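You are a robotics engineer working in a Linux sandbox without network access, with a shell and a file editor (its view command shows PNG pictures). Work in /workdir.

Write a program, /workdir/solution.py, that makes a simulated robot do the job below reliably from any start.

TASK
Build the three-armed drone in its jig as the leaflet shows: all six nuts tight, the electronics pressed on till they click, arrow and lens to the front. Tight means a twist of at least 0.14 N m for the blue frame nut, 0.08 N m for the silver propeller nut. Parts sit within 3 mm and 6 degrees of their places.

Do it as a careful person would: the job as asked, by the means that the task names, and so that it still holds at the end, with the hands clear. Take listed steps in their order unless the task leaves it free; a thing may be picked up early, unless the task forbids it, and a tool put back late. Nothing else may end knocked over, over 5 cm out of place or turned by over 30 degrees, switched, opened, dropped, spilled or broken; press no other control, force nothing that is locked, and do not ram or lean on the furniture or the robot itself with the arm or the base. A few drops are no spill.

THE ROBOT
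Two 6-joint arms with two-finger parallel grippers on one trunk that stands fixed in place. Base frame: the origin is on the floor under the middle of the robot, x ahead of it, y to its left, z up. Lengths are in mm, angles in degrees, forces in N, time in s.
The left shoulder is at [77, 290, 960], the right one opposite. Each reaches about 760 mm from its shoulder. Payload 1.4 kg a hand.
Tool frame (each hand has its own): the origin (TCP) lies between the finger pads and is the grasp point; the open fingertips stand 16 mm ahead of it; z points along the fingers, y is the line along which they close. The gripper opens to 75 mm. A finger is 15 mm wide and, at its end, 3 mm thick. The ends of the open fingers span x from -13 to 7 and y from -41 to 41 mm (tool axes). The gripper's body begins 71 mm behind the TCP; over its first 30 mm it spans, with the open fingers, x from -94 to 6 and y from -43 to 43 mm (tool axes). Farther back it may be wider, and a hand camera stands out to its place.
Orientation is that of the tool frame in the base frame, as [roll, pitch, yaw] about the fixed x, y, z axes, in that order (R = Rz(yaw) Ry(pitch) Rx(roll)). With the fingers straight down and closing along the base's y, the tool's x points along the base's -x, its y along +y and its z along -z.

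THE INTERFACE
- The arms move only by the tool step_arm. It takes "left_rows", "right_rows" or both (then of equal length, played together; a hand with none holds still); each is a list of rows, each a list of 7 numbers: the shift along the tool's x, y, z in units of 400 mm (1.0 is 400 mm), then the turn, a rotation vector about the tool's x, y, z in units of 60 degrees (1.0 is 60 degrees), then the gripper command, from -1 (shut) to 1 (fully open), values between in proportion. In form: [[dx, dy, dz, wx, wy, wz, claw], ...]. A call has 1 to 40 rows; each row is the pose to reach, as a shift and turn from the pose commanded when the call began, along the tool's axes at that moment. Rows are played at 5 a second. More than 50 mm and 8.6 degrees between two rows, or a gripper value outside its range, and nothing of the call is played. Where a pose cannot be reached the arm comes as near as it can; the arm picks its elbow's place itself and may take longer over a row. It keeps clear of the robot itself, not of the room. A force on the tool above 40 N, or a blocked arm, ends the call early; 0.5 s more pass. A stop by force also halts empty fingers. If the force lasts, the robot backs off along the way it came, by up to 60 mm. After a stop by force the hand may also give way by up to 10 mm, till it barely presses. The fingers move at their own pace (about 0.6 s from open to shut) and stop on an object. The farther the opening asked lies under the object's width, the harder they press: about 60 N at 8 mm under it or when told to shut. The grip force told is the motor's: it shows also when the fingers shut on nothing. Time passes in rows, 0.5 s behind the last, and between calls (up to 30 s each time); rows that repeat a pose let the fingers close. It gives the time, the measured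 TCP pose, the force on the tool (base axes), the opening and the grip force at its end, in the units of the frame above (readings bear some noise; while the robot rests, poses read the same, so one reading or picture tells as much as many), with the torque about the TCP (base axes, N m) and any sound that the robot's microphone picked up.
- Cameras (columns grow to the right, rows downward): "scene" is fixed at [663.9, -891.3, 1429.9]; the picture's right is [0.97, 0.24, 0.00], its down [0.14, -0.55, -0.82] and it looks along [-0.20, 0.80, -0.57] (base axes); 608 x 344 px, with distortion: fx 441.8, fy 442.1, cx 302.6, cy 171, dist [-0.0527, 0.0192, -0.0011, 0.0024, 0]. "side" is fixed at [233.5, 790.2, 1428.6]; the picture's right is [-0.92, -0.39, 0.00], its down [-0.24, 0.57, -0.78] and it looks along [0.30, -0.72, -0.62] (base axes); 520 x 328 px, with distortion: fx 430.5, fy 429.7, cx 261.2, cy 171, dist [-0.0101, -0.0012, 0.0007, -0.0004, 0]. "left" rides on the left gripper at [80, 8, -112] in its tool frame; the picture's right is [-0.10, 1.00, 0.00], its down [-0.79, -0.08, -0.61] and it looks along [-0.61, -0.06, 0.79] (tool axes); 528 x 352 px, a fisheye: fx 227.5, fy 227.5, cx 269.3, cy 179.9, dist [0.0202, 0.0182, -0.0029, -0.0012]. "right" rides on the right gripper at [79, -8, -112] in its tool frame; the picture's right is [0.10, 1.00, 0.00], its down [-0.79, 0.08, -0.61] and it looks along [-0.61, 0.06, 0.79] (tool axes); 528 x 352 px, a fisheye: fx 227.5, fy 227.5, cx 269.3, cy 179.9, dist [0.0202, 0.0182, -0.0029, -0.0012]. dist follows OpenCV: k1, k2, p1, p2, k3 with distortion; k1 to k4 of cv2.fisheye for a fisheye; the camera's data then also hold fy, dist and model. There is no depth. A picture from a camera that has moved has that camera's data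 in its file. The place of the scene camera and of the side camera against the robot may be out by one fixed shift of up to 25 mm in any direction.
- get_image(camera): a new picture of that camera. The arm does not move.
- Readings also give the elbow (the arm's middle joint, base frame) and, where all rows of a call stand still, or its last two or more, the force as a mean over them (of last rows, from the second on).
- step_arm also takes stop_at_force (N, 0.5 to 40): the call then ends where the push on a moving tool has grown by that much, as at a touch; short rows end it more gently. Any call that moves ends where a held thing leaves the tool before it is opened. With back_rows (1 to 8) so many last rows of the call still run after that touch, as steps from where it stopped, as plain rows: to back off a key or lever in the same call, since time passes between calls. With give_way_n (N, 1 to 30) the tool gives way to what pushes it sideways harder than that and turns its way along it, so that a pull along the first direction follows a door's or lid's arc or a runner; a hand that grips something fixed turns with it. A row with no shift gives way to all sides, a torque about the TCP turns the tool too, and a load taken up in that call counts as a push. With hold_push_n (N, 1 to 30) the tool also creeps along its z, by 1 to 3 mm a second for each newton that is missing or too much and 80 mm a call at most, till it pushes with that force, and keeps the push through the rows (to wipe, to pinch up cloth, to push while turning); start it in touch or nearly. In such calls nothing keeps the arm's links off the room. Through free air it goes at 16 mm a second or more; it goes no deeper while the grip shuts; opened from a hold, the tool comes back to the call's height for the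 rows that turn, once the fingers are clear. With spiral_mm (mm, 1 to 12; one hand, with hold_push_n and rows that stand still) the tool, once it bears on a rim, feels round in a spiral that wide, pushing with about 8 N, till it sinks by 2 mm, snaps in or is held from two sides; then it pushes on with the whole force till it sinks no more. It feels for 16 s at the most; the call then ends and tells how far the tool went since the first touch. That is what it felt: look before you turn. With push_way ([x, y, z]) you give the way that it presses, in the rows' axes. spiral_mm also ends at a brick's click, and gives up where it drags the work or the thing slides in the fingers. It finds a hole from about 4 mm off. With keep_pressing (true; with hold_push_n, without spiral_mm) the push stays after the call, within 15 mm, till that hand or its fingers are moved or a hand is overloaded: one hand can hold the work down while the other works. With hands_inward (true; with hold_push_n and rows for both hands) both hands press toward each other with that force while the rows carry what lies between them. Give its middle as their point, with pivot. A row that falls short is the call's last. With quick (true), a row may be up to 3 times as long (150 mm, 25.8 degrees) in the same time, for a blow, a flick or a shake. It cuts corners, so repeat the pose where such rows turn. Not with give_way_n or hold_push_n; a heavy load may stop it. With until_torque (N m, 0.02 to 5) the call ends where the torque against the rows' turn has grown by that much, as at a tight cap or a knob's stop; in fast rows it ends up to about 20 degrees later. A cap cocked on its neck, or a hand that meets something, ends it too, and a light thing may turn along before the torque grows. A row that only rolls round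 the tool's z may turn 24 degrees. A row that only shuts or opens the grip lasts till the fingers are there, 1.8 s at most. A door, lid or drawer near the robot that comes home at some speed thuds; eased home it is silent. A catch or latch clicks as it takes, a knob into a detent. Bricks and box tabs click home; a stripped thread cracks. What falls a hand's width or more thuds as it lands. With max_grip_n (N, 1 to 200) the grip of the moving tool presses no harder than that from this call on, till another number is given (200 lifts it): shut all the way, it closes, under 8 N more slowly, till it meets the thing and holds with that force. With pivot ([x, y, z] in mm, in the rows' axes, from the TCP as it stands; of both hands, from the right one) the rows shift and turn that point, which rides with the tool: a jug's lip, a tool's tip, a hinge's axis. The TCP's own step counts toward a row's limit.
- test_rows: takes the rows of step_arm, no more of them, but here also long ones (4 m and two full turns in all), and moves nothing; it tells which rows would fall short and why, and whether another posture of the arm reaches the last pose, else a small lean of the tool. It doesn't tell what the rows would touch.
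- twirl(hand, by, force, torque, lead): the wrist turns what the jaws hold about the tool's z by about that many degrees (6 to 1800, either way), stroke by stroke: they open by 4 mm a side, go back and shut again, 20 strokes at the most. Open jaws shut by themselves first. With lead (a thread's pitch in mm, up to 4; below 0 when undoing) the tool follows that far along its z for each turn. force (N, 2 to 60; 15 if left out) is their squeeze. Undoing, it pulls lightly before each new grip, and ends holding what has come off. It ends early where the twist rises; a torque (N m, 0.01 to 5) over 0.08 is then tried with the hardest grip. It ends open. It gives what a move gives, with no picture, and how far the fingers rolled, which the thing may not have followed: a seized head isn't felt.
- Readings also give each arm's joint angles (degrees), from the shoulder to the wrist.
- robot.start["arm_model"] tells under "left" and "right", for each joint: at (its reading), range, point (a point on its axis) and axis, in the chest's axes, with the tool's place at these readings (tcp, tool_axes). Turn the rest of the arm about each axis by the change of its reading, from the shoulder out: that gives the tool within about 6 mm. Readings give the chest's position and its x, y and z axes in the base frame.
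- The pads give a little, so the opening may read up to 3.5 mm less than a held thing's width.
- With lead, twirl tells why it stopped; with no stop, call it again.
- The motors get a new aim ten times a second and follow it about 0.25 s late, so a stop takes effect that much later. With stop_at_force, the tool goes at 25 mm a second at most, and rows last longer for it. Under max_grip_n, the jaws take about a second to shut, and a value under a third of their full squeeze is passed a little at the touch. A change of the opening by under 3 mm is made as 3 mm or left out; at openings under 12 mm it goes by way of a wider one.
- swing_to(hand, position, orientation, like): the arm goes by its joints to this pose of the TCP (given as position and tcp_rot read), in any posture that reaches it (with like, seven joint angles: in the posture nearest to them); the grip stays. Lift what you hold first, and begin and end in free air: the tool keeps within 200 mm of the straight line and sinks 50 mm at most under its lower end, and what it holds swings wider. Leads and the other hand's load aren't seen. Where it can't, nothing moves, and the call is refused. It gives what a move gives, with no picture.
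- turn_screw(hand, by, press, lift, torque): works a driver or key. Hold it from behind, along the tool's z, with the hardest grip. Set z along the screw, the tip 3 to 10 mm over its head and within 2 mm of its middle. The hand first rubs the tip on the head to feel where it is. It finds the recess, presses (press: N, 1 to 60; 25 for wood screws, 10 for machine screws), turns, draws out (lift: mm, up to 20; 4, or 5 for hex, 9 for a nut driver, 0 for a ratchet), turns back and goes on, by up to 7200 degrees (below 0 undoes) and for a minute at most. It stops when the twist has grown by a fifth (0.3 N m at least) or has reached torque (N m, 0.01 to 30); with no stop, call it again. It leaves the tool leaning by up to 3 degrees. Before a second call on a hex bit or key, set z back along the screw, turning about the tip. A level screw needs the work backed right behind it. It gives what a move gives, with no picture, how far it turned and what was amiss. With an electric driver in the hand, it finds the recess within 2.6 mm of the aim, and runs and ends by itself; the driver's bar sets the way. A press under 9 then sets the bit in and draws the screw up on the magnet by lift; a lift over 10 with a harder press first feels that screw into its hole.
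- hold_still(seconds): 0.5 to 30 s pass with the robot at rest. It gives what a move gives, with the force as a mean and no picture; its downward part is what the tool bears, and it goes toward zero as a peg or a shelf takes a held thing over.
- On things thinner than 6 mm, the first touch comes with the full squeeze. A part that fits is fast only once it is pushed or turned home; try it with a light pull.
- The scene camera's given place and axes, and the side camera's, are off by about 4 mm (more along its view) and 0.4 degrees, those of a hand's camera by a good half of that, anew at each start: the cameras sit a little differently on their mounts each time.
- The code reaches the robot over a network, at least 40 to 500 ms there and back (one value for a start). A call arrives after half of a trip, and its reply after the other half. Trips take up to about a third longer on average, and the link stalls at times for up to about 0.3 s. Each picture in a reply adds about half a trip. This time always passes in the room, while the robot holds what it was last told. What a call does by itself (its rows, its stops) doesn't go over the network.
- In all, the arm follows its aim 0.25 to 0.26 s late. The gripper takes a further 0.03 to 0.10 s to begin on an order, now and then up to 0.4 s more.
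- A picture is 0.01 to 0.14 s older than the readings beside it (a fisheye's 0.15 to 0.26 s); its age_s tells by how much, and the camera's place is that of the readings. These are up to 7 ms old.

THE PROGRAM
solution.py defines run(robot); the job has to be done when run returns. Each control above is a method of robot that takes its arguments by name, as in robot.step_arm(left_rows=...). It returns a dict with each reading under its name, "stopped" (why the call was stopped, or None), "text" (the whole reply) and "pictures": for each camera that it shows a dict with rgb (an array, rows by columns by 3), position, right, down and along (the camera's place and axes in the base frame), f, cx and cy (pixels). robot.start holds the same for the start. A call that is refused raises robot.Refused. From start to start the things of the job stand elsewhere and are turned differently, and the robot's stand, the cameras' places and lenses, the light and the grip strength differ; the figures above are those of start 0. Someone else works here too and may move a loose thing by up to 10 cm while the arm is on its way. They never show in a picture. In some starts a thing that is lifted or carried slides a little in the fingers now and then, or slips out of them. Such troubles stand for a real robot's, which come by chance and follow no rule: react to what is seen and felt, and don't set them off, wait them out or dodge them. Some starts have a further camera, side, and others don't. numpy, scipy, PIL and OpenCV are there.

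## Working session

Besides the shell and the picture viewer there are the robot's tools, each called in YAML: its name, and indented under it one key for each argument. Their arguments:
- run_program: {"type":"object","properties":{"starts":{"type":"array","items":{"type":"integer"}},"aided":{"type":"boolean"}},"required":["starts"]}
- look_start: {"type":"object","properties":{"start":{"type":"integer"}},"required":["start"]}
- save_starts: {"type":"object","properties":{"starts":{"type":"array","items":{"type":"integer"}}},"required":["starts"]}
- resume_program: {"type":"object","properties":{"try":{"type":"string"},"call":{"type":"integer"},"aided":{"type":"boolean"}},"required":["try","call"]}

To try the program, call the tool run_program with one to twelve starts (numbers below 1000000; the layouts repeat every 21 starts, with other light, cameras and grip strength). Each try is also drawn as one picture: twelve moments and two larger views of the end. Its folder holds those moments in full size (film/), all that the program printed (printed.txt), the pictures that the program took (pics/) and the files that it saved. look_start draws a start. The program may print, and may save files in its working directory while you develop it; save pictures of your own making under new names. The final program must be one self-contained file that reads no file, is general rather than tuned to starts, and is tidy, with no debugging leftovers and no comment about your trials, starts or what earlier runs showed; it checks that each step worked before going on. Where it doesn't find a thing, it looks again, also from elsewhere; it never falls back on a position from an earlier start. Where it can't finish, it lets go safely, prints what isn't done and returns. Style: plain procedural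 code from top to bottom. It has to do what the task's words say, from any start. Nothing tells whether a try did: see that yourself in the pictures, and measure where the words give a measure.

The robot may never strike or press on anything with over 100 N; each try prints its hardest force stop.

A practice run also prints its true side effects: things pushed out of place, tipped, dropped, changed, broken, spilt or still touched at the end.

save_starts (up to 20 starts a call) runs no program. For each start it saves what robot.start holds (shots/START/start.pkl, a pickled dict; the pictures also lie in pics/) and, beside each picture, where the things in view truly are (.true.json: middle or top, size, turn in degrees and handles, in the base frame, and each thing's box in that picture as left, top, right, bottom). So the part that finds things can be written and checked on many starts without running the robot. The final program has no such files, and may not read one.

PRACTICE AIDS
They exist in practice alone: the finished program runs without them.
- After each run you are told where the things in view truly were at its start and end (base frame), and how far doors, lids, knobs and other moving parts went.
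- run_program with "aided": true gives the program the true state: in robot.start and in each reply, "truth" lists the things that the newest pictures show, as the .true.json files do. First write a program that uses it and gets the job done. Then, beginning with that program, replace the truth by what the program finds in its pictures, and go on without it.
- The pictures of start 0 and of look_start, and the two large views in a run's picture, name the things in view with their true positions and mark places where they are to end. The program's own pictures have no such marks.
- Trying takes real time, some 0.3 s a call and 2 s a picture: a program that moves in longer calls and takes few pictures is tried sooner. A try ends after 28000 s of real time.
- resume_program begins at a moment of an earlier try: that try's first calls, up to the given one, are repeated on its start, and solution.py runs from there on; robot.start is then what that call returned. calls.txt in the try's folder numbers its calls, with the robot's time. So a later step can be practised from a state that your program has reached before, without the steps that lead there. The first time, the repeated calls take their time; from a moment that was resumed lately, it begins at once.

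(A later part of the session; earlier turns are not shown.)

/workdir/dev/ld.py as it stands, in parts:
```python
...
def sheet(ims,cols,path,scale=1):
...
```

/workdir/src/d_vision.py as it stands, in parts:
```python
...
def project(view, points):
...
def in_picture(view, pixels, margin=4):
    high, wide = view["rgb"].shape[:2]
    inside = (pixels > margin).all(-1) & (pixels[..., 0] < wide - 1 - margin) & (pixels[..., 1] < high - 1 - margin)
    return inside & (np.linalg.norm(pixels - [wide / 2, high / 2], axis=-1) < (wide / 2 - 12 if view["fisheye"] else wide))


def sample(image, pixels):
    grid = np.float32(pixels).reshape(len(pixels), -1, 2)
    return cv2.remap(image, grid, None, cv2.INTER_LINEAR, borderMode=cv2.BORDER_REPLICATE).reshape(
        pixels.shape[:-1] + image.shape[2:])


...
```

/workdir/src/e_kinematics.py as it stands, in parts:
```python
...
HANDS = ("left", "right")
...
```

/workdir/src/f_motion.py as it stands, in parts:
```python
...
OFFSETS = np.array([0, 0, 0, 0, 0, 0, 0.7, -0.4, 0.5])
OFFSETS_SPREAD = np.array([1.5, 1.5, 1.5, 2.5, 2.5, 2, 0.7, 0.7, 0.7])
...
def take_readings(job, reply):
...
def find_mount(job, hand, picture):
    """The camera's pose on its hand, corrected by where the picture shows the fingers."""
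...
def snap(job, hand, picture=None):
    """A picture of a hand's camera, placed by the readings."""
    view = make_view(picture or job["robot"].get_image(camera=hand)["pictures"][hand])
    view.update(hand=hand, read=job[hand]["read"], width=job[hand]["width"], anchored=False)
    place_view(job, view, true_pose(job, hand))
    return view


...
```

run_program:
  starts: [0,1,2,4,5,8,9,13,16,17,18,19]
  aided: true

```text
start 0: the program ran to its end; ended at 67 s after 42 calls; force stops 0; side effects: none; picture: runs/022_start0/film.png
truly, at the start (base frame, mm): motor arm middle [349.0, -254.0, 764.0], turned -105.0 degrees; orange propeller middle [556.0, -216.0, 746.0], turned 111.0 degrees; motor arm middle [423.0, -230.0, 764.0], turned -88.0 degrees; orange propeller middle [608.0, -314.0, 746.0], turned -2.0 degrees; motor arm middle [469.0, -222.0, 764.0], turned -90.0 degrees; orange propeller middle [489.0, -362.0, 744.0], turned -12.0 degrees; upper frame plate middle [711.0, 297.0, 760.0], turned -105.0 degrees; blue frame nut middle [425.0, 155.0, 748.0], turned -6.0 degrees; blue frame nut middle [338.0, 118.0, 748.0], turned -95.0 degrees; blue frame nut middle [363.0, 173.0, 748.0], turned -94.0 degrees; silver propeller nut middle [536.0, -98.0, 751.0], turned -99.0 degrees; silver propeller nut middle [568.0, -138.0, 751.0], turned 36.0 degrees; silver propeller nut middle [678.0, 97.0, 751.0], turned 160.0 degrees; flight controller middle [410.0, 349.0, 749.0], turned 18.0 degrees; flight battery middle [443.0, 225.0, 751.0], turned -77.0 degrees; nose camera middle [348.0, -105.0, 752.0], turned 141.0 degrees
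truly, at the end (base frame, mm): motor arm middle [349.0, -254.0, 764.0], turned -105.0 degrees; orange propeller middle [556.0, -216.0, 746.0], turned 111.0 degrees; motor arm middle [423.0, -230.0, 764.0], turned -88.0 degrees; orange propeller middle [608.0, -314.0, 746.0], turned -2.0 degrees; motor arm middle [469.0, -222.0, 764.0], turned -90.0 degrees; orange propeller middle [489.0, -362.0, 744.0], turned -12.0 degrees; upper frame plate middle [711.0, 297.0, 760.0], turned -105.0 degrees; blue frame nut middle [425.0, 155.0, 748.0], turned -6.0 degrees; blue frame nut middle [338.0, 118.0, 748.0], turned -95.0 degrees; blue frame nut middle [363.0, 173.0, 748.0], turned -94.0 degrees; silver propeller nut middle [536.0, -98.0, 751.0], turned -99.0 degrees; silver propeller nut middle [568.0, -138.0, 751.0], turned 36.0 degrees; silver propeller nut middle [678.0, 97.0, 751.0], turned 160.0 degrees; flight controller middle [410.0, 349.0, 749.0], turned 18.0 degrees; flight battery middle [443.0, 225.0, 751.0], turned -77.0 degrees; nose camera middle [348.0, -105.0, 752.0], turned 141.0 degrees

start 1: the program ran to its end; ended at 74 s after 42 calls; force stops 0; side effects: none; picture: runs/022_start1/film.png
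truly, at the start (base frame, mm): motor arm middle [329.0, -199.0, 764.0], turned -82.0 degrees; orange propeller middle [506.0, -125.0, 746.0], turned -166.0 degrees; motor arm middle [395.0, -236.0, 764.0], turned -101.0 degrees; orange propeller middle [575.0, -191.0, 746.0], turned -20.0 degrees; motor arm middle [479.0, -223.0, 764.0], turned -83.0 degrees; orange propeller middle [513.0, -356.0, 745.0], turned 150.0 degrees; upper frame plate middle [428.0, 351.0, 764.0], turned 23.0 degrees; blue frame nut middle [327.0, 198.0, 748.0], turned -113.0 degrees; blue frame nut middle [329.0, 30.0, 748.0], turned -68.0 degrees; blue frame nut middle [388.0, 122.0, 748.0], turned -108.0 degrees; silver propeller nut middle [580.0, -58.0, 751.0], turned -80.0 degrees; silver propeller nut middle [608.0, -101.0, 751.0], turned -21.0 degrees; silver propeller nut middle [668.0, 4.0, 751.0], turned -54.0 degrees; flight controller middle [554.0, 268.0, 749.0], turned -74.0 degrees; flight battery middle [572.0, 165.0, 751.0], turned -56.0 degrees; nose camera middle [355.0, -49.0, 752.0], turned 174.0 degrees
truly, at the end (base frame, mm): motor arm middle [329.0, -199.0, 764.0], turned -82.0 degrees; orange propeller middle [506.0, -125.0, 746.0], turned -166.0 degrees; motor arm middle [395.0, -236.0, 764.0], turned -101.0 degrees; orange propeller middle [575.0, -191.0, 746.0], turned -20.0 degrees; motor arm middle [479.0, -223.0, 764.0], turned -83.0 degrees; orange propeller middle [513.0, -356.0, 745.0], turned 150.0 degrees; upper frame plate middle [428.0, 351.0, 764.0], turned 23.0 degrees; blue frame nut middle [329.0, 30.0, 748.0], turned -68.0 degrees; silver propeller nut middle [580.0, -58.0, 751.0], turned -80.0 degrees; silver propeller nut middle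 [608.0, -101.0, 751.0], turned -21.0 degrees; silver propeller nut middle [668.0, 4.0, 751.0], turned -54.0 degrees; flight controller middle [554.0, 268.0, 749.0], turned -74.0 degrees; flight battery middle [572.0, 165.0, 751.0], turned -56.0 degrees; nose camera middle [355.0, -49.0, 752.0], turned 174.0 degrees; radio receiver middle [664.0, -66.0, 749.0], turned 99.0 degrees; compass puck middle [692.0, 316.0, 752.0], turned 85.0 degrees

start 2: the program ran to its end; ended at 70 s after 42 calls; force stops 0; side effects: none; picture: runs/022_start2/film.png
truly, at the start (base frame, mm): motor arm middle [342.0, -163.0, 764.0], turned -89.0 degrees; orange propeller middle [517.0, -132.0, 746.0], turned -171.0 degrees; motor arm middle [407.0, -227.0, 764.0], turned -90.0 degrees; orange propeller middle [424.0, -345.0, 746.0], turned -21.0 degrees; motor arm middle [532.0, -231.0, 764.0], turned -75.0 degrees; orange propeller middle [687.0, -94.0, 746.0], turned 47.0 degrees; upper frame plate middle [428.0, 247.0, 764.0], turned -2.0 degrees; blue frame nut middle [383.0, 99.0, 748.0], turned -58.0 degrees; blue frame nut middle [317.0, 142.0, 748.0], turned -95.0 degrees; blue frame nut middle [352.0, -4.0, 748.0], turned -77.0 degrees; silver propeller nut middle [586.0, -25.0, 751.0], turned -84.0 degrees; silver propeller nut middle [546.0, -63.0, 751.0], turned -124.0 degrees; silver propeller nut middle [610.0, -114.0, 751.0], turned -92.0 degrees; flight controller middle [616.0, 340.0, 749.0], turned -139.0 degrees; flight battery middle [659.0, 129.0, 751.0], turned -133.0 degrees; nose camera middle [532.0, 136.0, 752.0], turned -163.0 degrees
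truly, at the end (base frame, mm): motor arm middle [342.0, -163.0, 764.0], turned -89.0 degrees; orange propeller middle [517.0, -132.0, 746.0], turned -171.0 degrees; motor arm middle [407.0, -227.0, 764.0], turned -90.0 degrees; orange propeller middle [424.0, -345.0, 746.0], turned -21.0 degrees; motor arm middle [532.0, -231.0, 764.0], turned -75.0 degrees; orange propeller middle [687.0, -94.0, 746.0], turned 47.0 degrees; upper frame plate middle [428.0, 247.0, 764.0], turned -2.0 degrees; blue frame nut middle [383.0, 99.0, 748.0], turned -58.0 degrees; blue frame nut middle [317.0, 142.0, 748.0], turned -95.0 degrees; blue frame nut middle [352.0, -4.0, 748.0], turned -77.0 degrees; silver propeller nut middle [586.0, -25.0, 751.0], turned -84.0 degrees; silver propeller nut middle [546.0, -63.0, 751.0], turned -124.0 degrees; silver propeller nut middle [610.0, -114.0, 751.0], turned -92.0 degrees; flight controller middle [616.0, 340.0, 749.0], turned -139.0 degrees; flight battery middle [659.0, 129.0, 751.0], turned -133.0 degrees; nose camera middle [532.0, 136.0, 752.0], turned -163.0 degrees

start 4: the program ran to its end; ended at 68 s after 42 calls; force stops 0; side effects: none; picture: runs/022_start4/film.png
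truly, at the start (base frame, mm): motor arm middle [337.0, -318.0, 764.0], turned -106.0 degrees; orange propeller middle [671.0, -255.0, 746.0], turned -139.0 degrees; motor arm middle [406.0, -285.0, 764.0], turned -91.0 degrees; orange propeller middle [742.0, -330.0, 744.0], turned 12.0 degrees; motor arm middle [463.0, -323.0, 764.0], turned -84.0 degrees; orange propeller middle [520.0, -276.0, 746.0], turned 104.0 degrees; upper frame plate middle [407.0, 200.0, 766.0], turned -46.0 degrees; blue frame nut middle [387.0, 74.0, 748.0], turned 141.0 degrees; blue frame nut middle [325.0, 38.0, 748.0], turned -83.0 degrees; blue frame nut middle [373.0, -82.0, 748.0], turned -26.0 degrees; silver propeller nut middle [599.0, -130.0, 751.0], turned -105.0 degrees; silver propeller nut middle [575.0, -212.0, 751.0], turned -91.0 degrees; silver propeller nut middle [542.0, -165.0, 751.0], turned 99.0 degrees; flight controller middle [618.0, 36.0, 749.0], turned -86.0 degrees; flight battery middle [590.0, 168.0, 751.0], turned 148.0 degrees; nose camera middle [469.0, -423.0, 752.0], turned 71.0 degrees
truly, at the end (base frame, mm): motor arm middle [337.0, -318.0, 764.0], turned -106.0 degrees; orange propeller middle [671.0, -255.0, 746.0], turned -139.0 degrees; motor arm middle [406.0, -285.0, 764.0], turned -91.0 degrees; orange propeller middle [742.0, -330.0, 744.0], turned 12.0 degrees; motor arm middle [463.0, -323.0, 764.0], turned -84.0 degrees; orange propeller middle [520.0, -276.0, 746.0], turned 104.0 degrees; upper frame plate middle [407.0, 200.0, 766.0], turned -46.0 degrees; blue frame nut middle [387.0, 74.0, 748.0], turned 141.0 degrees; blue frame nut middle [325.0, 38.0, 748.0], turned -83.0 degrees; blue frame nut middle [373.0, -82.0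, 748.0], turned -26.0 degrees; silver propeller nut middle [599.0, -130.0, 751.0], turned -105.0 degrees; silver propeller nut middle [575.0, -212.0, 751.0], turned -91.0 degrees; silver propeller nut middle [542.0, -165.0, 751.0], turned 99.0 degrees; flight controller middle [618.0, 36.0, 749.0], turned -86.0 degrees; flight battery middle [590.0, 168.0, 751.0], turned 148.0 degrees; nose camera middle [469.0, -423.0, 752.0], turned 71.0 degrees

start 5: the program ran to its end; ended at 70 s after 42 calls; force stops 0; side effects: none; picture: runs/022_start5/film.png
truly, at the start (base frame, mm): motor arm middle [341.0, -192.0, 764.0], turned -95.0 degrees; orange propeller middle [698.0, -22.0, 746.0], turned 149.0 degrees; motor arm middle [427.0, -256.0, 764.0], turned -86.0 degrees; orange propeller middle [556.0, -315.0, 746.0], turned -118.0 degrees; motor arm middle [484.0, -236.0, 764.0], turned 93.0 degrees; orange propeller middle [665.0, -188.0, 746.0], turned 4.0 degrees; upper frame plate middle [402.0, 331.0, 766.0], turned -23.0 degrees; blue frame nut middle [371.0, 153.0, 748.0], turned -96.0 degrees; blue frame nut middle [330.0, 96.0, 748.0], turned -170.0 degrees; blue frame nut middle [359.0, 51.0, 748.0], turned -85.0 degrees; silver propeller nut middle [577.0, -60.0, 751.0], turned -7.0 degrees; silver propeller nut middle [574.0, -105.0, 751.0], turned -117.0 degrees; silver propeller nut middle [661.0, 49.0, 751.0], turned -81.0 degrees; flight controller middle [328.0, -66.0, 749.0], turned -177.0 degrees; flight battery middle [678.0, 121.0, 751.0], turned 168.0 degrees; nose camera middle [410.0, -151.0, 752.0], turned 77.0 degrees
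truly, at the end (base frame, mm): motor arm middle [341.0, -192.0, 764.0], turned -95.0 degrees; orange propeller middle [698.0, -22.0, 746.0], turned 149.0 degrees; motor arm middle [427.0, -256.0, 764.0], turned -86.0 degrees; orange propeller middle [556.0, -315.0, 746.0], turned -118.0 degrees; motor arm middle [484.0, -236.0, 764.0], turned 93.0 degrees; orange propeller middle [665.0, -188.0, 746.0], turned 4.0 degrees; upper frame plate middle [402.0, 331.0, 766.0], turned -23.0 degrees; blue frame nut middle [371.0, 153.0, 748.0], turned -96.0 degrees; blue frame nut middle [330.0, 96.0, 748.0], turned -170.0 degrees; blue frame nut middle [359.0, 51.0, 748.0], turned -85.0 degrees; silver propeller nut middle [577.0, -60.0, 751.0], turned -7.0 degrees; silver propeller nut middle [574.0, -105.0, 751.0], turned -117.0 degrees; silver propeller nut middle [661.0, 49.0, 751.0], turned -81.0 degrees; flight controller middle [328.0, -66.0, 749.0], turned -177.0 degrees; flight battery middle [678.0, 121.0, 751.0], turned 168.0 degrees; nose camera middle [410.0, -151.0, 752.0], turned 77.0 degrees

start 8: the program ran to its end; ended at 77 s after 42 calls; force stops 0; side effects: none; picture: runs/022_start8/film.png
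truly, at the start (base frame, mm): motor arm middle [491.0, -201.0, 764.0], turned -38.0 degrees; orange propeller middle [674.0, -184.0, 744.0], turned 84.0 degrees; motor arm middle [557.0, -174.0, 764.0], turned -46.0 degrees; orange propeller middle [698.0, 43.0, 746.0], turned -53.0 degrees; motor arm middle [579.0, -98.0, 764.0], turned -54.0 degrees; orange propeller middle [391.0, -86.0, 746.0], turned 90.0 degrees; upper frame plate middle [264.0, 424.0, 760.0], turned -49.0 degrees; blue frame nut middle [181.0, 111.0, 748.0], turned -44.0 degrees; blue frame nut middle [303.0, 3.0, 748.0], turned -65.0 degrees; blue frame nut middle [261.0, -23.0, 748.0], turned -13.0 degrees; silver propeller nut middle [523.0, 26.0, 751.0], turned -44.0 degrees; silver propeller nut middle [579.0, -7.0, 751.0], turned -42.0 degrees; silver propeller nut middle [595.0, 135.0, 751.0], turned -77.0 degrees; flight controller middle [431.0, 197.0, 749.0], turned -127.0 degrees; flight battery middle [397.0, 269.0, 751.0], turned 0.0 degrees; nose camera middle [252.0, 126.0, 752.0], turned -87.0 degrees
truly, at the end (base frame, mm): motor arm middle [491.0, -201.0, 764.0], turned -38.0 degrees; orange propeller middle [674.0, -184.0, 744.0], turned 84.0 degrees; motor arm middle [557.0, -174.0, 764.0], turned -46.0 degrees; orange propeller middle [698.0, 43.0, 746.0], turned -53.0 degrees; motor arm middle [579.0, -98.0, 764.0], turned -54.0 degrees; orange propeller middle [391.0, -86.0, 746.0], turned 90.0 degrees; upper frame plate middle [264.0, 424.0, 760.0], turned -49.0 degrees; blue frame nut middle [181.0, 111.0, 748.0], turned -44.0 degrees; blue frame nut middle [303.0, 3.0, 748.0], turned -65.0 degrees; blue frame nut middle [261.0, -23.0, 748.0], turned -13.0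 degrees; silver propeller nut middle [523.0, 26.0, 751.0], turned -44.0 degrees; silver propeller nut middle [579.0, -7.0, 751.0], turned -42.0 degrees; silver propeller nut middle [595.0, 135.0, 751.0], turned -77.0 degrees; flight controller middle [431.0, 197.0, 749.0], turned -127.0 degrees; flight battery middle [397.0, 269.0, 751.0], turned 0.0 degrees; nose camera middle [252.0, 126.0, 752.0], turned -87.0 degrees

start 9: the program ran to its end; ended at 69 s after 42 calls; force stops 0; side effects: none; picture: runs/022_start9/film.png
truly, at the start (base frame, mm): motor arm middle [330.0, -243.0, 764.0], turned -98.0 degrees; orange propeller middle [690.0, 20.0, 746.0], turned 77.0 degrees; motor arm middle [404.0, -283.0, 764.0], turned -97.0 degrees; orange propeller middle [422.0, -424.0, 746.0], turned -3.0 degrees; motor arm middle [475.0, -274.0, 764.0], turned -76.0 degrees; orange propeller middle [609.0, -264.0, 746.0], turned 44.0 degrees; upper frame plate middle [433.0, 240.0, 768.0], turned -90.0 degrees; blue frame nut middle [380.0, 116.0, 748.0], turned 117.0 degrees; blue frame nut middle [350.0, -22.0, 748.0], turned -71.0 degrees; blue frame nut middle [392.0, 57.0, 748.0], turned -102.0 degrees; silver propeller nut middle [552.0, -141.0, 751.0], turned 19.0 degrees; silver propeller nut middle [588.0, -169.0, 751.0], turned -75.0 degrees; silver propeller nut middle [620.0, -131.0, 751.0], turned -56.0 degrees; flight controller middle [602.0, 51.0, 749.0], turned -86.0 degrees; flight battery middle [717.0, 289.0, 750.0], turned 58.0 degrees; nose camera middle [532.0, 82.0, 752.0], turned -114.0 degrees
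truly, at the end (base frame, mm): motor arm middle [330.0, -243.0, 764.0], turned -98.0 degrees; orange propeller middle [690.0, 20.0, 746.0], turned 77.0 degrees; motor arm middle [404.0, -283.0, 764.0], turned -97.0 degrees; orange propeller middle [422.0, -424.0, 746.0], turned -3.0 degrees; motor arm middle [475.0, -274.0, 764.0], turned -76.0 degrees; orange propeller middle [609.0, -264.0, 746.0], turned 44.0 degrees; upper frame plate middle [433.0, 240.0, 768.0], turned -90.0 degrees; blue frame nut middle [380.0, 116.0, 748.0], turned 117.0 degrees; blue frame nut middle [350.0, -22.0, 748.0], turned -71.0 degrees; blue frame nut middle [392.0, 57.0, 748.0], turned -102.0 degrees; silver propeller nut middle [552.0, -141.0, 751.0], turned 19.0 degrees; silver propeller nut middle [588.0, -169.0, 751.0], turned -75.0 degrees; silver propeller nut middle [620.0, -131.0, 751.0], turned -56.0 degrees; flight controller middle [602.0, 51.0, 749.0], turned -86.0 degrees; flight battery middle [717.0, 289.0, 750.0], turned 58.0 degrees; nose camera middle [532.0, 82.0, 752.0], turned -114.0 degrees

start 13: the program ran to its end; ended at 73 s after 42 calls; force stops 0; side effects: none; picture: runs/022_start13/film.png
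truly, at the start (base frame, mm): motor arm middle [328.0, -279.0, 764.0], turned -83.0 degrees; orange propeller middle [441.0, -214.0, 746.0], turned 1.0 degrees; motor arm middle [407.0, -306.0, 764.0], turned -77.0 degrees; orange propeller middle [700.0, -328.0, 745.0], turned 27.0 degrees; motor arm middle [532.0, -285.0, 764.0], turned -92.0 degrees; orange propeller middle [522.0, -468.0, 744.0], turned 170.0 degrees; upper frame plate middle [519.0, 273.0, 760.0], turned 25.0 degrees; blue frame nut middle [382.0, 5.0, 748.0], turned -44.0 degrees; blue frame nut middle [383.0, -93.0, 748.0], turned -96.0 degrees; blue frame nut middle [338.0, -1.0, 748.0], turned -108.0 degrees; silver propeller nut middle [613.0, -141.0, 751.0], turned -70.0 degrees; silver propeller nut middle [590.0, -263.0, 751.0], turned -121.0 degrees; silver propeller nut middle [650.0, -124.0, 751.0], turned 106.0 degrees; flight controller middle [699.0, -41.0, 749.0], turned -40.0 degrees; flight battery middle [550.0, 122.0, 751.0], turned -48.0 degrees; nose camera middle [340.0, -136.0, 752.0], turned 1.0 degrees
truly, at the end (base frame, mm): motor arm middle [328.0, -279.0, 764.0], turned -83.0 degrees; orange propeller middle [441.0, -214.0, 746.0], turned 1.0 degrees; motor arm middle [407.0, -306.0, 764.0], turned -77.0 degrees; orange propeller middle [700.0, -328.0, 745.0], turned 27.0 degrees; motor arm middle [532.0, -285.0, 764.0], turned -92.0 degrees; orange propeller middle [522.0, -468.0, 744.0], turned 170.0 degrees; upper frame plate middle [519.0, 273.0, 760.0], turned 25.0 degrees; blue frame nut middle [382.0, 5.0, 748.0], turned -44.0 degrees; blue frame nut middle [383.0, -93.0, 748.0], turned -96.0 degrees; blue frame nut middle [338.0, -1.0, 748.0],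 turned -108.0 degrees; silver propeller nut middle [613.0, -141.0, 751.0], turned -70.0 degrees; silver propeller nut middle [590.0, -263.0, 751.0], turned -121.0 degrees; silver propeller nut middle [650.0, -124.0, 751.0], turned 106.0 degrees; flight controller middle [699.0, -41.0, 749.0], turned -40.0 degrees; flight battery middle [550.0, 122.0, 751.0], turned -48.0 degrees; nose camera middle [340.0, -136.0, 752.0], turned 1.0 degrees

start 16: the program ran to its end; ended at 67 s after 42 calls; force stops 0; side effects: none; picture: runs/022_start16/film.png
truly, at the start (base frame, mm): motor arm middle [360.0, -214.0, 764.0], turned -86.0 degrees; orange propeller middle [560.0, -342.0, 746.0], turned 9.0 degrees; motor arm middle [418.0, -190.0, 764.0], turned -86.0 degrees; orange propeller middle [608.0, -283.0, 746.0], turned 176.0 degrees; motor arm middle [505.0, -208.0, 764.0], turned -89.0 degrees; orange propeller middle [584.0, -199.0, 746.0], turned -124.0 degrees; upper frame plate middle [364.0, 322.0, 767.0], turned -28.0 degrees; blue frame nut middle [338.0, 179.0, 748.0], turned -106.0 degrees; blue frame nut middle [323.0, 119.0, 748.0], turned -114.0 degrees; blue frame nut middle [344.0, -34.0, 748.0], turned 138.0 degrees; silver propeller nut middle [576.0, -30.0, 751.0], turned -83.0 degrees; silver propeller nut middle [557.0, -103.0, 751.0], turned -64.0 degrees; silver propeller nut middle [681.0, 4.0, 751.0], turned -109.0 degrees; flight controller middle [554.0, 293.0, 749.0], turned 123.0 degrees; flight battery middle [698.0, 77.0, 751.0], turned -47.0 degrees; nose camera middle [304.0, -185.0, 752.0], turned -98.0 degrees
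truly, at the end (base frame, mm): motor arm middle [360.0, -214.0, 764.0], turned -86.0 degrees; orange propeller middle [560.0, -342.0, 746.0], turned 9.0 degrees; motor arm middle [418.0, -190.0, 764.0], turned -86.0 degrees; orange propeller middle [608.0, -283.0, 746.0], turned 176.0 degrees; motor arm middle [505.0, -208.0, 764.0], turned -89.0 degrees; orange propeller middle [584.0, -199.0, 746.0], turned -124.0 degrees; upper frame plate middle [364.0, 322.0, 767.0], turned -28.0 degrees; blue frame nut middle [338.0, 179.0, 748.0], turned -106.0 degrees; blue frame nut middle [323.0, 119.0, 748.0], turned -114.0 degrees; blue frame nut middle [344.0, -34.0, 748.0], turned 138.0 degrees; silver propeller nut middle [576.0, -30.0, 751.0], turned -83.0 degrees; silver propeller nut middle [557.0, -103.0, 751.0], turned -64.0 degrees; silver propeller nut middle [681.0, 4.0, 751.0], turned -109.0 degrees; flight controller middle [554.0, 293.0, 749.0], turned 123.0 degrees; flight battery middle [698.0, 77.0, 751.0], turned -47.0 degrees; nose camera middle [304.0, -185.0, 752.0], turned -98.0 degrees

start 17: the program ran to its end; ended at 81 s after 42 calls; force stops 0; side effects: none; picture: runs/022_start17/film.png
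truly, at the start (base frame, mm): motor arm middle [375.0, -192.0, 764.0], turned -97.0 degrees; orange propeller middle [736.0, -125.0, 746.0], turned 179.0 degrees; motor arm middle [444.0, -150.0, 764.0], turned -85.0 degrees; orange propeller middle [619.0, -250.0, 746.0], turned -121.0 degrees; motor arm middle [541.0, -218.0, 764.0], turned -96.0 degrees; orange propeller middle [747.0, -12.0, 746.0], turned 68.0 degrees; upper frame plate middle [498.0, 390.0, 765.0], turned 133.0 degrees; blue frame nut middle [386.0, 240.0, 748.0], turned -110.0 degrees; blue frame nut middle [475.0, 182.0, 748.0], turned -77.0 degrees; blue frame nut middle [457.0, 227.0, 748.0], turned -169.0 degrees; silver propeller nut middle [587.0, -17.0, 751.0], turned -65.0 degrees; silver propeller nut middle [511.0, -89.0, 751.0], turned -83.0 degrees; silver propeller nut middle [644.0, 9.0, 751.0], turned -55.0 degrees; flight controller middle [594.0, -86.0, 749.0], turned -170.0 degrees; flight battery middle [646.0, 290.0, 751.0], turned -120.0 degrees; nose camera middle [384.0, 74.0, 752.0], turned 117.0 degrees
truly, at the end (base frame, mm): motor arm middle [375.0, -192.0, 764.0], turned -97.0 degrees; orange propeller middle [736.0, -125.0, 746.0], turned 179.0 degrees; motor arm middle [444.0, -150.0, 764.0], turned -85.0 degrees; orange propeller middle [619.0, -250.0, 746.0], turned -121.0 degrees; motor arm middle [541.0, -218.0, 764.0], turned -96.0 degrees; orange propeller middle [747.0, -12.0, 746.0], turned 68.0 degrees; upper frame plate middle [498.0, 390.0, 765.0], turned 133.0 degrees; blue frame nut middle [386.0, 240.0, 748.0], turned -110.0 degrees; blue frame nut middle [475.0, 182.0, 748.0], turned -77.0 degrees; blue frame nut middle [457.0, 227.0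, 748.0], turned -169.0 degrees; silver propeller nut middle [587.0, -17.0, 751.0], turned -65.0 degrees; silver propeller nut middle [511.0, -89.0, 751.0], turned -83.0 degrees; silver propeller nut middle [644.0, 9.0, 751.0], turned -55.0 degrees; flight controller middle [594.0, -86.0, 749.0], turned -170.0 degrees; flight battery middle [646.0, 290.0, 751.0], turned -120.0 degrees; nose camera middle [384.0, 74.0, 752.0], turned 117.0 degrees

start 18: the program ran to its end; ended at 89 s after 42 calls; force stops 0; side effects: none; picture: runs/022_start18/film.png
truly, at the start (base frame, mm): motor arm middle [461.0, 86.0, 764.0], turned -32.0 degrees; orange propeller middle [659.0, 272.0, 746.0], turned -41.0 degrees; motor arm middle [557.0, 104.0, 764.0], turned -46.0 degrees; orange propeller middle [802.0, 248.0, 746.0], turned 152.0 degrees; motor arm middle [629.0, 195.0, 764.0], turned -18.0 degrees; orange propeller middle [705.0, 93.0, 746.0], turned -143.0 degrees; upper frame plate middle [122.0, 518.0, 760.0], turned 151.0 degrees; blue frame nut middle [246.0, 357.0, 748.0], turned -16.0 degrees; blue frame nut middle [331.0, 184.0, 748.0], turned -59.0 degrees; blue frame nut middle [266.0, 279.0, 748.0], turned -71.0 degrees; silver propeller nut middle [473.0, 435.0, 751.0], turned -40.0 degrees; silver propeller nut middle [551.0, 366.0, 751.0], turned -48.0 degrees; silver propeller nut middle [565.0, 451.0, 751.0], turned -25.0 degrees; flight controller middle [295.0, 337.0, 749.0], turned 148.0 degrees; flight battery middle [340.0, 524.0, 751.0], turned 53.0 degrees; nose camera middle [353.0, 232.0, 752.0], turned 73.0 degrees
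truly, at the end (base frame, mm): motor arm middle [461.0, 86.0, 764.0], turned -32.0 degrees; orange propeller middle [659.0, 272.0, 746.0], turned -41.0 degrees; motor arm middle [557.0, 104.0, 764.0], turned -46.0 degrees; orange propeller middle [802.0, 248.0, 746.0], turned 152.0 degrees; motor arm middle [629.0, 195.0, 764.0], turned -18.0 degrees; orange propeller middle [705.0, 93.0, 746.0], turned -143.0 degrees; upper frame plate middle [122.0, 518.0, 760.0], turned 151.0 degrees; blue frame nut middle [246.0, 357.0, 748.0], turned -16.0 degrees; blue frame nut middle [331.0, 184.0, 748.0], turned -59.0 degrees; blue frame nut middle [266.0, 279.0, 748.0], turned -71.0 degrees; silver propeller nut middle [473.0, 435.0, 751.0], turned -40.0 degrees; silver propeller nut middle [551.0, 366.0, 751.0], turned -48.0 degrees; silver propeller nut middle [565.0, 451.0, 751.0], turned -25.0 degrees; flight controller middle [295.0, 337.0, 749.0], turned 148.0 degrees; flight battery middle [340.0, 524.0, 751.0], turned 53.0 degrees; nose camera middle [353.0, 232.0, 752.0], turned 73.0 degrees

start 19: the program ran to its end; ended at 76 s after 42 calls; force stops 0; side effects: none; picture: runs/022_start19/film.png
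truly, at the start (base frame, mm): motor arm middle [357.0, -261.0, 764.0], turned -97.0 degrees; orange propeller middle [417.0, -125.0, 746.0], turned -4.0 degrees; motor arm middle [417.0, -220.0, 764.0], turned -94.0 degrees; orange propeller middle [522.0, -356.0, 744.0], turned -162.0 degrees; motor arm middle [469.0, -225.0, 764.0], turned -92.0 degrees; orange propeller middle [664.0, -209.0, 746.0], turned 107.0 degrees; upper frame plate middle [477.0, 351.0, 765.0], turned -8.0 degrees; blue frame nut middle [337.0, 170.0, 748.0], turned -101.0 degrees; blue frame nut middle [418.0, 232.0, 748.0], turned -64.0 degrees; blue frame nut middle [338.0, -36.0, 748.0], turned -72.0 degrees; silver propeller nut middle [551.0, -90.0, 751.0], turned -107.0 degrees; silver propeller nut middle [682.0, 25.0, 751.0], turned -123.0 degrees; silver propeller nut middle [667.0, -53.0, 751.0], turned -125.0 degrees; flight controller middle [559.0, 134.0, 749.0], turned 87.0 degrees; flight battery middle [387.0, 172.0, 751.0], turned 90.0 degrees; nose camera middle [314.0, -91.0, 752.0], turned -177.0 degrees
truly, at the end (base frame, mm): motor arm middle [357.0, -261.0, 764.0], turned -97.0 degrees; orange propeller middle [417.0, -125.0, 746.0], turned -4.0 degrees; motor arm middle [417.0, -220.0, 764.0], turned -94.0 degrees; orange propeller middle [522.0, -356.0, 744.0], turned -162.0 degrees; motor arm middle [469.0, -225.0, 764.0], turned -92.0 degrees; orange propeller middle [664.0, -209.0, 746.0], turned 107.0 degrees; upper frame plate middle [477.0, 351.0, 765.0], turned -8.0 degrees; blue frame nut middle [337.0, 170.0, 748.0], turned -101.0 degrees; blue frame nut middle [418.0, 232.0, 748.0], turned -64.0 degrees; blue frame nut middle [338.0, -36.0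, 748.0], turned -72.0 degrees; silver propeller nut middle [551.0, -90.0, 751.0], turned -107.0 degrees; silver propeller nut middle [682.0, 25.0, 751.0], turned -123.0 degrees; silver propeller nut middle [667.0, -53.0, 751.0], turned -125.0 degrees; flight controller middle [559.0, 134.0, 749.0], turned 87.0 degrees; flight battery middle [387.0, 172.0, 751.0], turned 90.0 degrees; nose camera middle [314.0, -91.0, 752.0], turned -177.0 degrees
```

```bash
cd /workdir; ls runs | tail -13; ls -la runs/022_start0
```

```text
021_start6
022_start0
022_start1
022_start13
022_start16
022_start17
022_start18
022_start19
022_start2
022_start4
022_start5
022_start8
022_start9
total 14664
drwxr-xr-x  4 agent agent     4096 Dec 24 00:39 .
drwxr-xr-x 40 agent agent     4096 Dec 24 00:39 ..
-rw-r--r--  1 agent agent      802 Jan  1  1970 calls.txt
drwxr-xr-x  2 agent agent     4096 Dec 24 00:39 film
-rw-r--r--  1 agent agent  1515328 Jan  1  1970 film.png
drwxr-xr-x  2 agent agent     4096 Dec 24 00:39 pics
-rw-r--r--  1 agent agent        0 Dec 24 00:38 printed.txt
-rw-r--r--  1 agent agent    51505 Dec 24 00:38 solution.py
-rw-r--r--  1 agent agent 13426450 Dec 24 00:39 survey.pkl
```

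```bash
cd /workdir; cat >> dev/ld.py <<'E'
def load_survey(s,run='022'):
    D=pickle.load(open(f'/workdir/runs/{run}_start{s}/survey.pkl','rb'))
    job=dict(heard='',clutter=np.zeros((0,3)),parts=[])
    for h in HANDS: job[h]=dict(opening=75.,held=None,offsets=OFFSETS.astype(float),doubt=np.diag(OFFSETS_SPREAD**2))
    take_readings(job,D['start'])
    for h in HANDS: job[h]['mount']=find_mount(job,h,D['start']['pictures'][h])
    V=[]
    for v in D['views']:
        job[v['hand']].update(read=v['read'],width=v['width']); V.append(snap(job,v['hand'],v['picture']))
    return job,V,D
E
cat > /tmp/v.py <<'E'
exec(open('/workdir/dev/ld.py').read())
job,V,D=load_survey(0)
sheet([v['rgb'] for v in V[:6]+V[10:16]],3,'/tmp/a.png')
E
python3 /tmp/v.py
```

```text
(no output)
```

View /tmp/a.png

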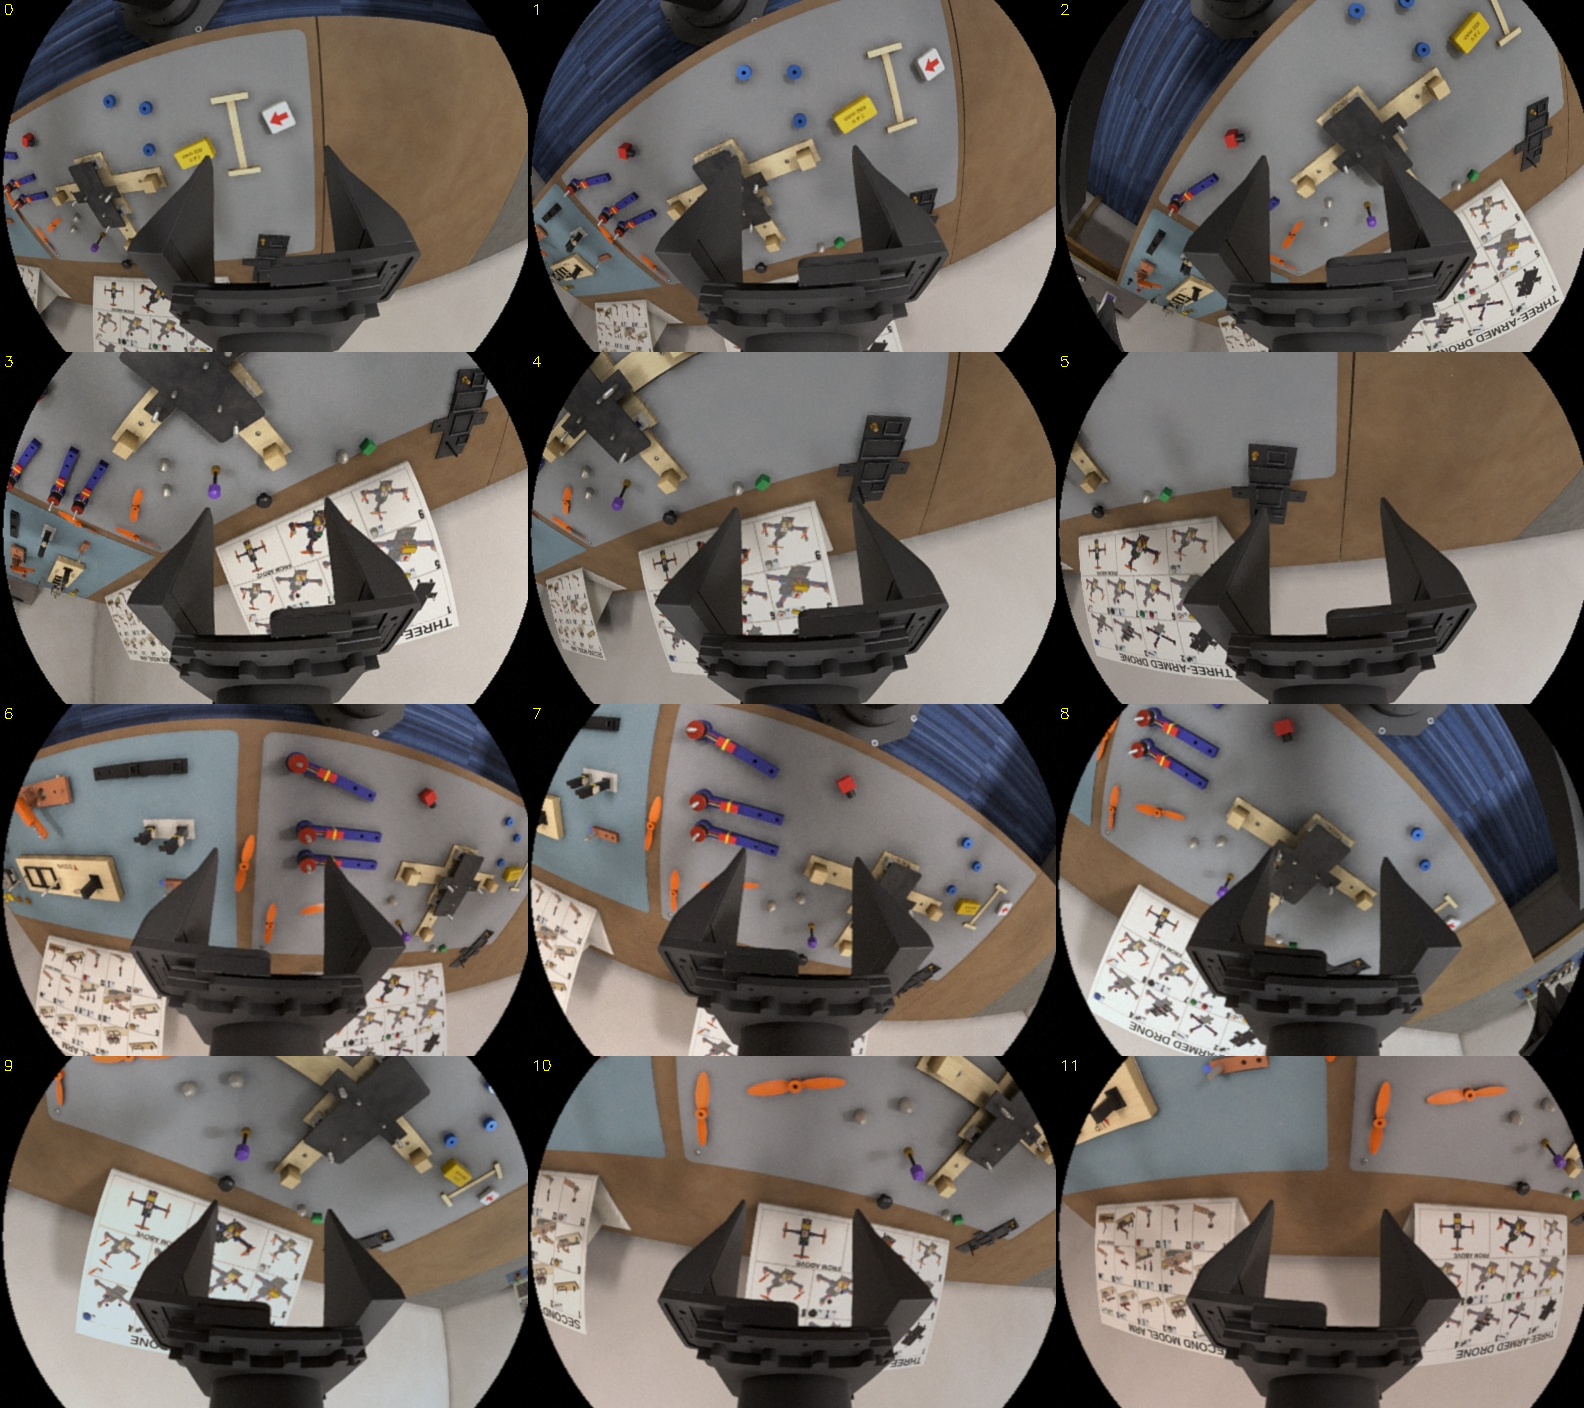

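```bash
cd /workdir; cat > /tmp/v.py <<'E'
exec(open('/workdir/dev/ld.py').read())
for s in (0,1,16,5):
    job,V,D=load_survey(s)
    g=np.mgrid[330:660:4,-250:300:4,742:743].reshape(3,-1).T
    for h in HANDS:
        out=[]
        for v,r in zip(V,D['views']):
            if v['hand']!=h: continue
            px=project(v,g); ok=in_picture(v,px)&(px[:,1]<150)
            if ok.sum()>100: out.append(np.median(sample(r['picture']['rgb'],px[ok]),0).astype(int).tolist())
        print(s,h,out)
ims=[]
for s in (1,16,5,18,8,17):
    job,V,D=load_survey(s); ims+=[D['views'][k]['picture']['rgb'] for k in (2,3)]
sheet(ims,3,'/tmp/a.png')
E
python3 /tmp/v.py
```

```text
0 left [[144, 140, 134], [144, 141, 133], [138, 135, 127], [109, 106, 100], [138, 132, 122], [140, 138, 131], [123, 120, 112], [132, 128, 119], [129, 126, 119], [130, 125, 118]]
0 right [[135, 127, 117], [113, 105, 98], [135, 123, 112], [150, 139, 126], [148, 138, 127], [159, 149, 138], [126, 116, 105], [129, 120, 109], [130, 121, 111], [151, 142, 130]]
1 left [[133, 134, 131], [121, 123, 120], [131, 131, 126], [121, 120, 116], [129, 126, 121], [129, 130, 123], [113, 113, 108], [120, 120, 115], [121, 121, 115], [118, 116, 112]]
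1 right [[138, 128, 119], [106, 97, 90], [125, 111, 102], [130, 119, 108], [124, 113, 102], [145, 135, 125], [125, 113, 104], [120, 110, 99], [119, 107, 99], [134, 123, 111]]
16 left [[137, 142, 140], [168, 176, 173], [181, 190, 185], [135, 140, 136], [143, 145, 137], [153, 160, 155], [157, 162, 154], [162, 167, 154], [186, 195, 190], [139, 142, 137]]
16 right [[128, 127, 125], [118, 117, 113], [111, 108, 103], [114, 112, 105], [135, 133, 127], [144, 143, 139], [102, 100, 94], [112, 112, 107], [121, 116, 114], [108, 107, 101]]
5 left [[157, 144, 128], [168, 156, 139], [168, 155, 137], [134, 122, 108], [145, 131, 113], [155, 143, 125], [151, 138, 120], [149, 135, 114], [165, 153, 135], [155, 139, 121]]
5 right [[131, 121, 111], [119, 110, 99], [114, 105, 93], [144, 133, 117], [154, 142, 127], [152, 143, 129], [130, 119, 105], [129, 119, 106], [129, 117, 104], [160, 148, 130]]
```

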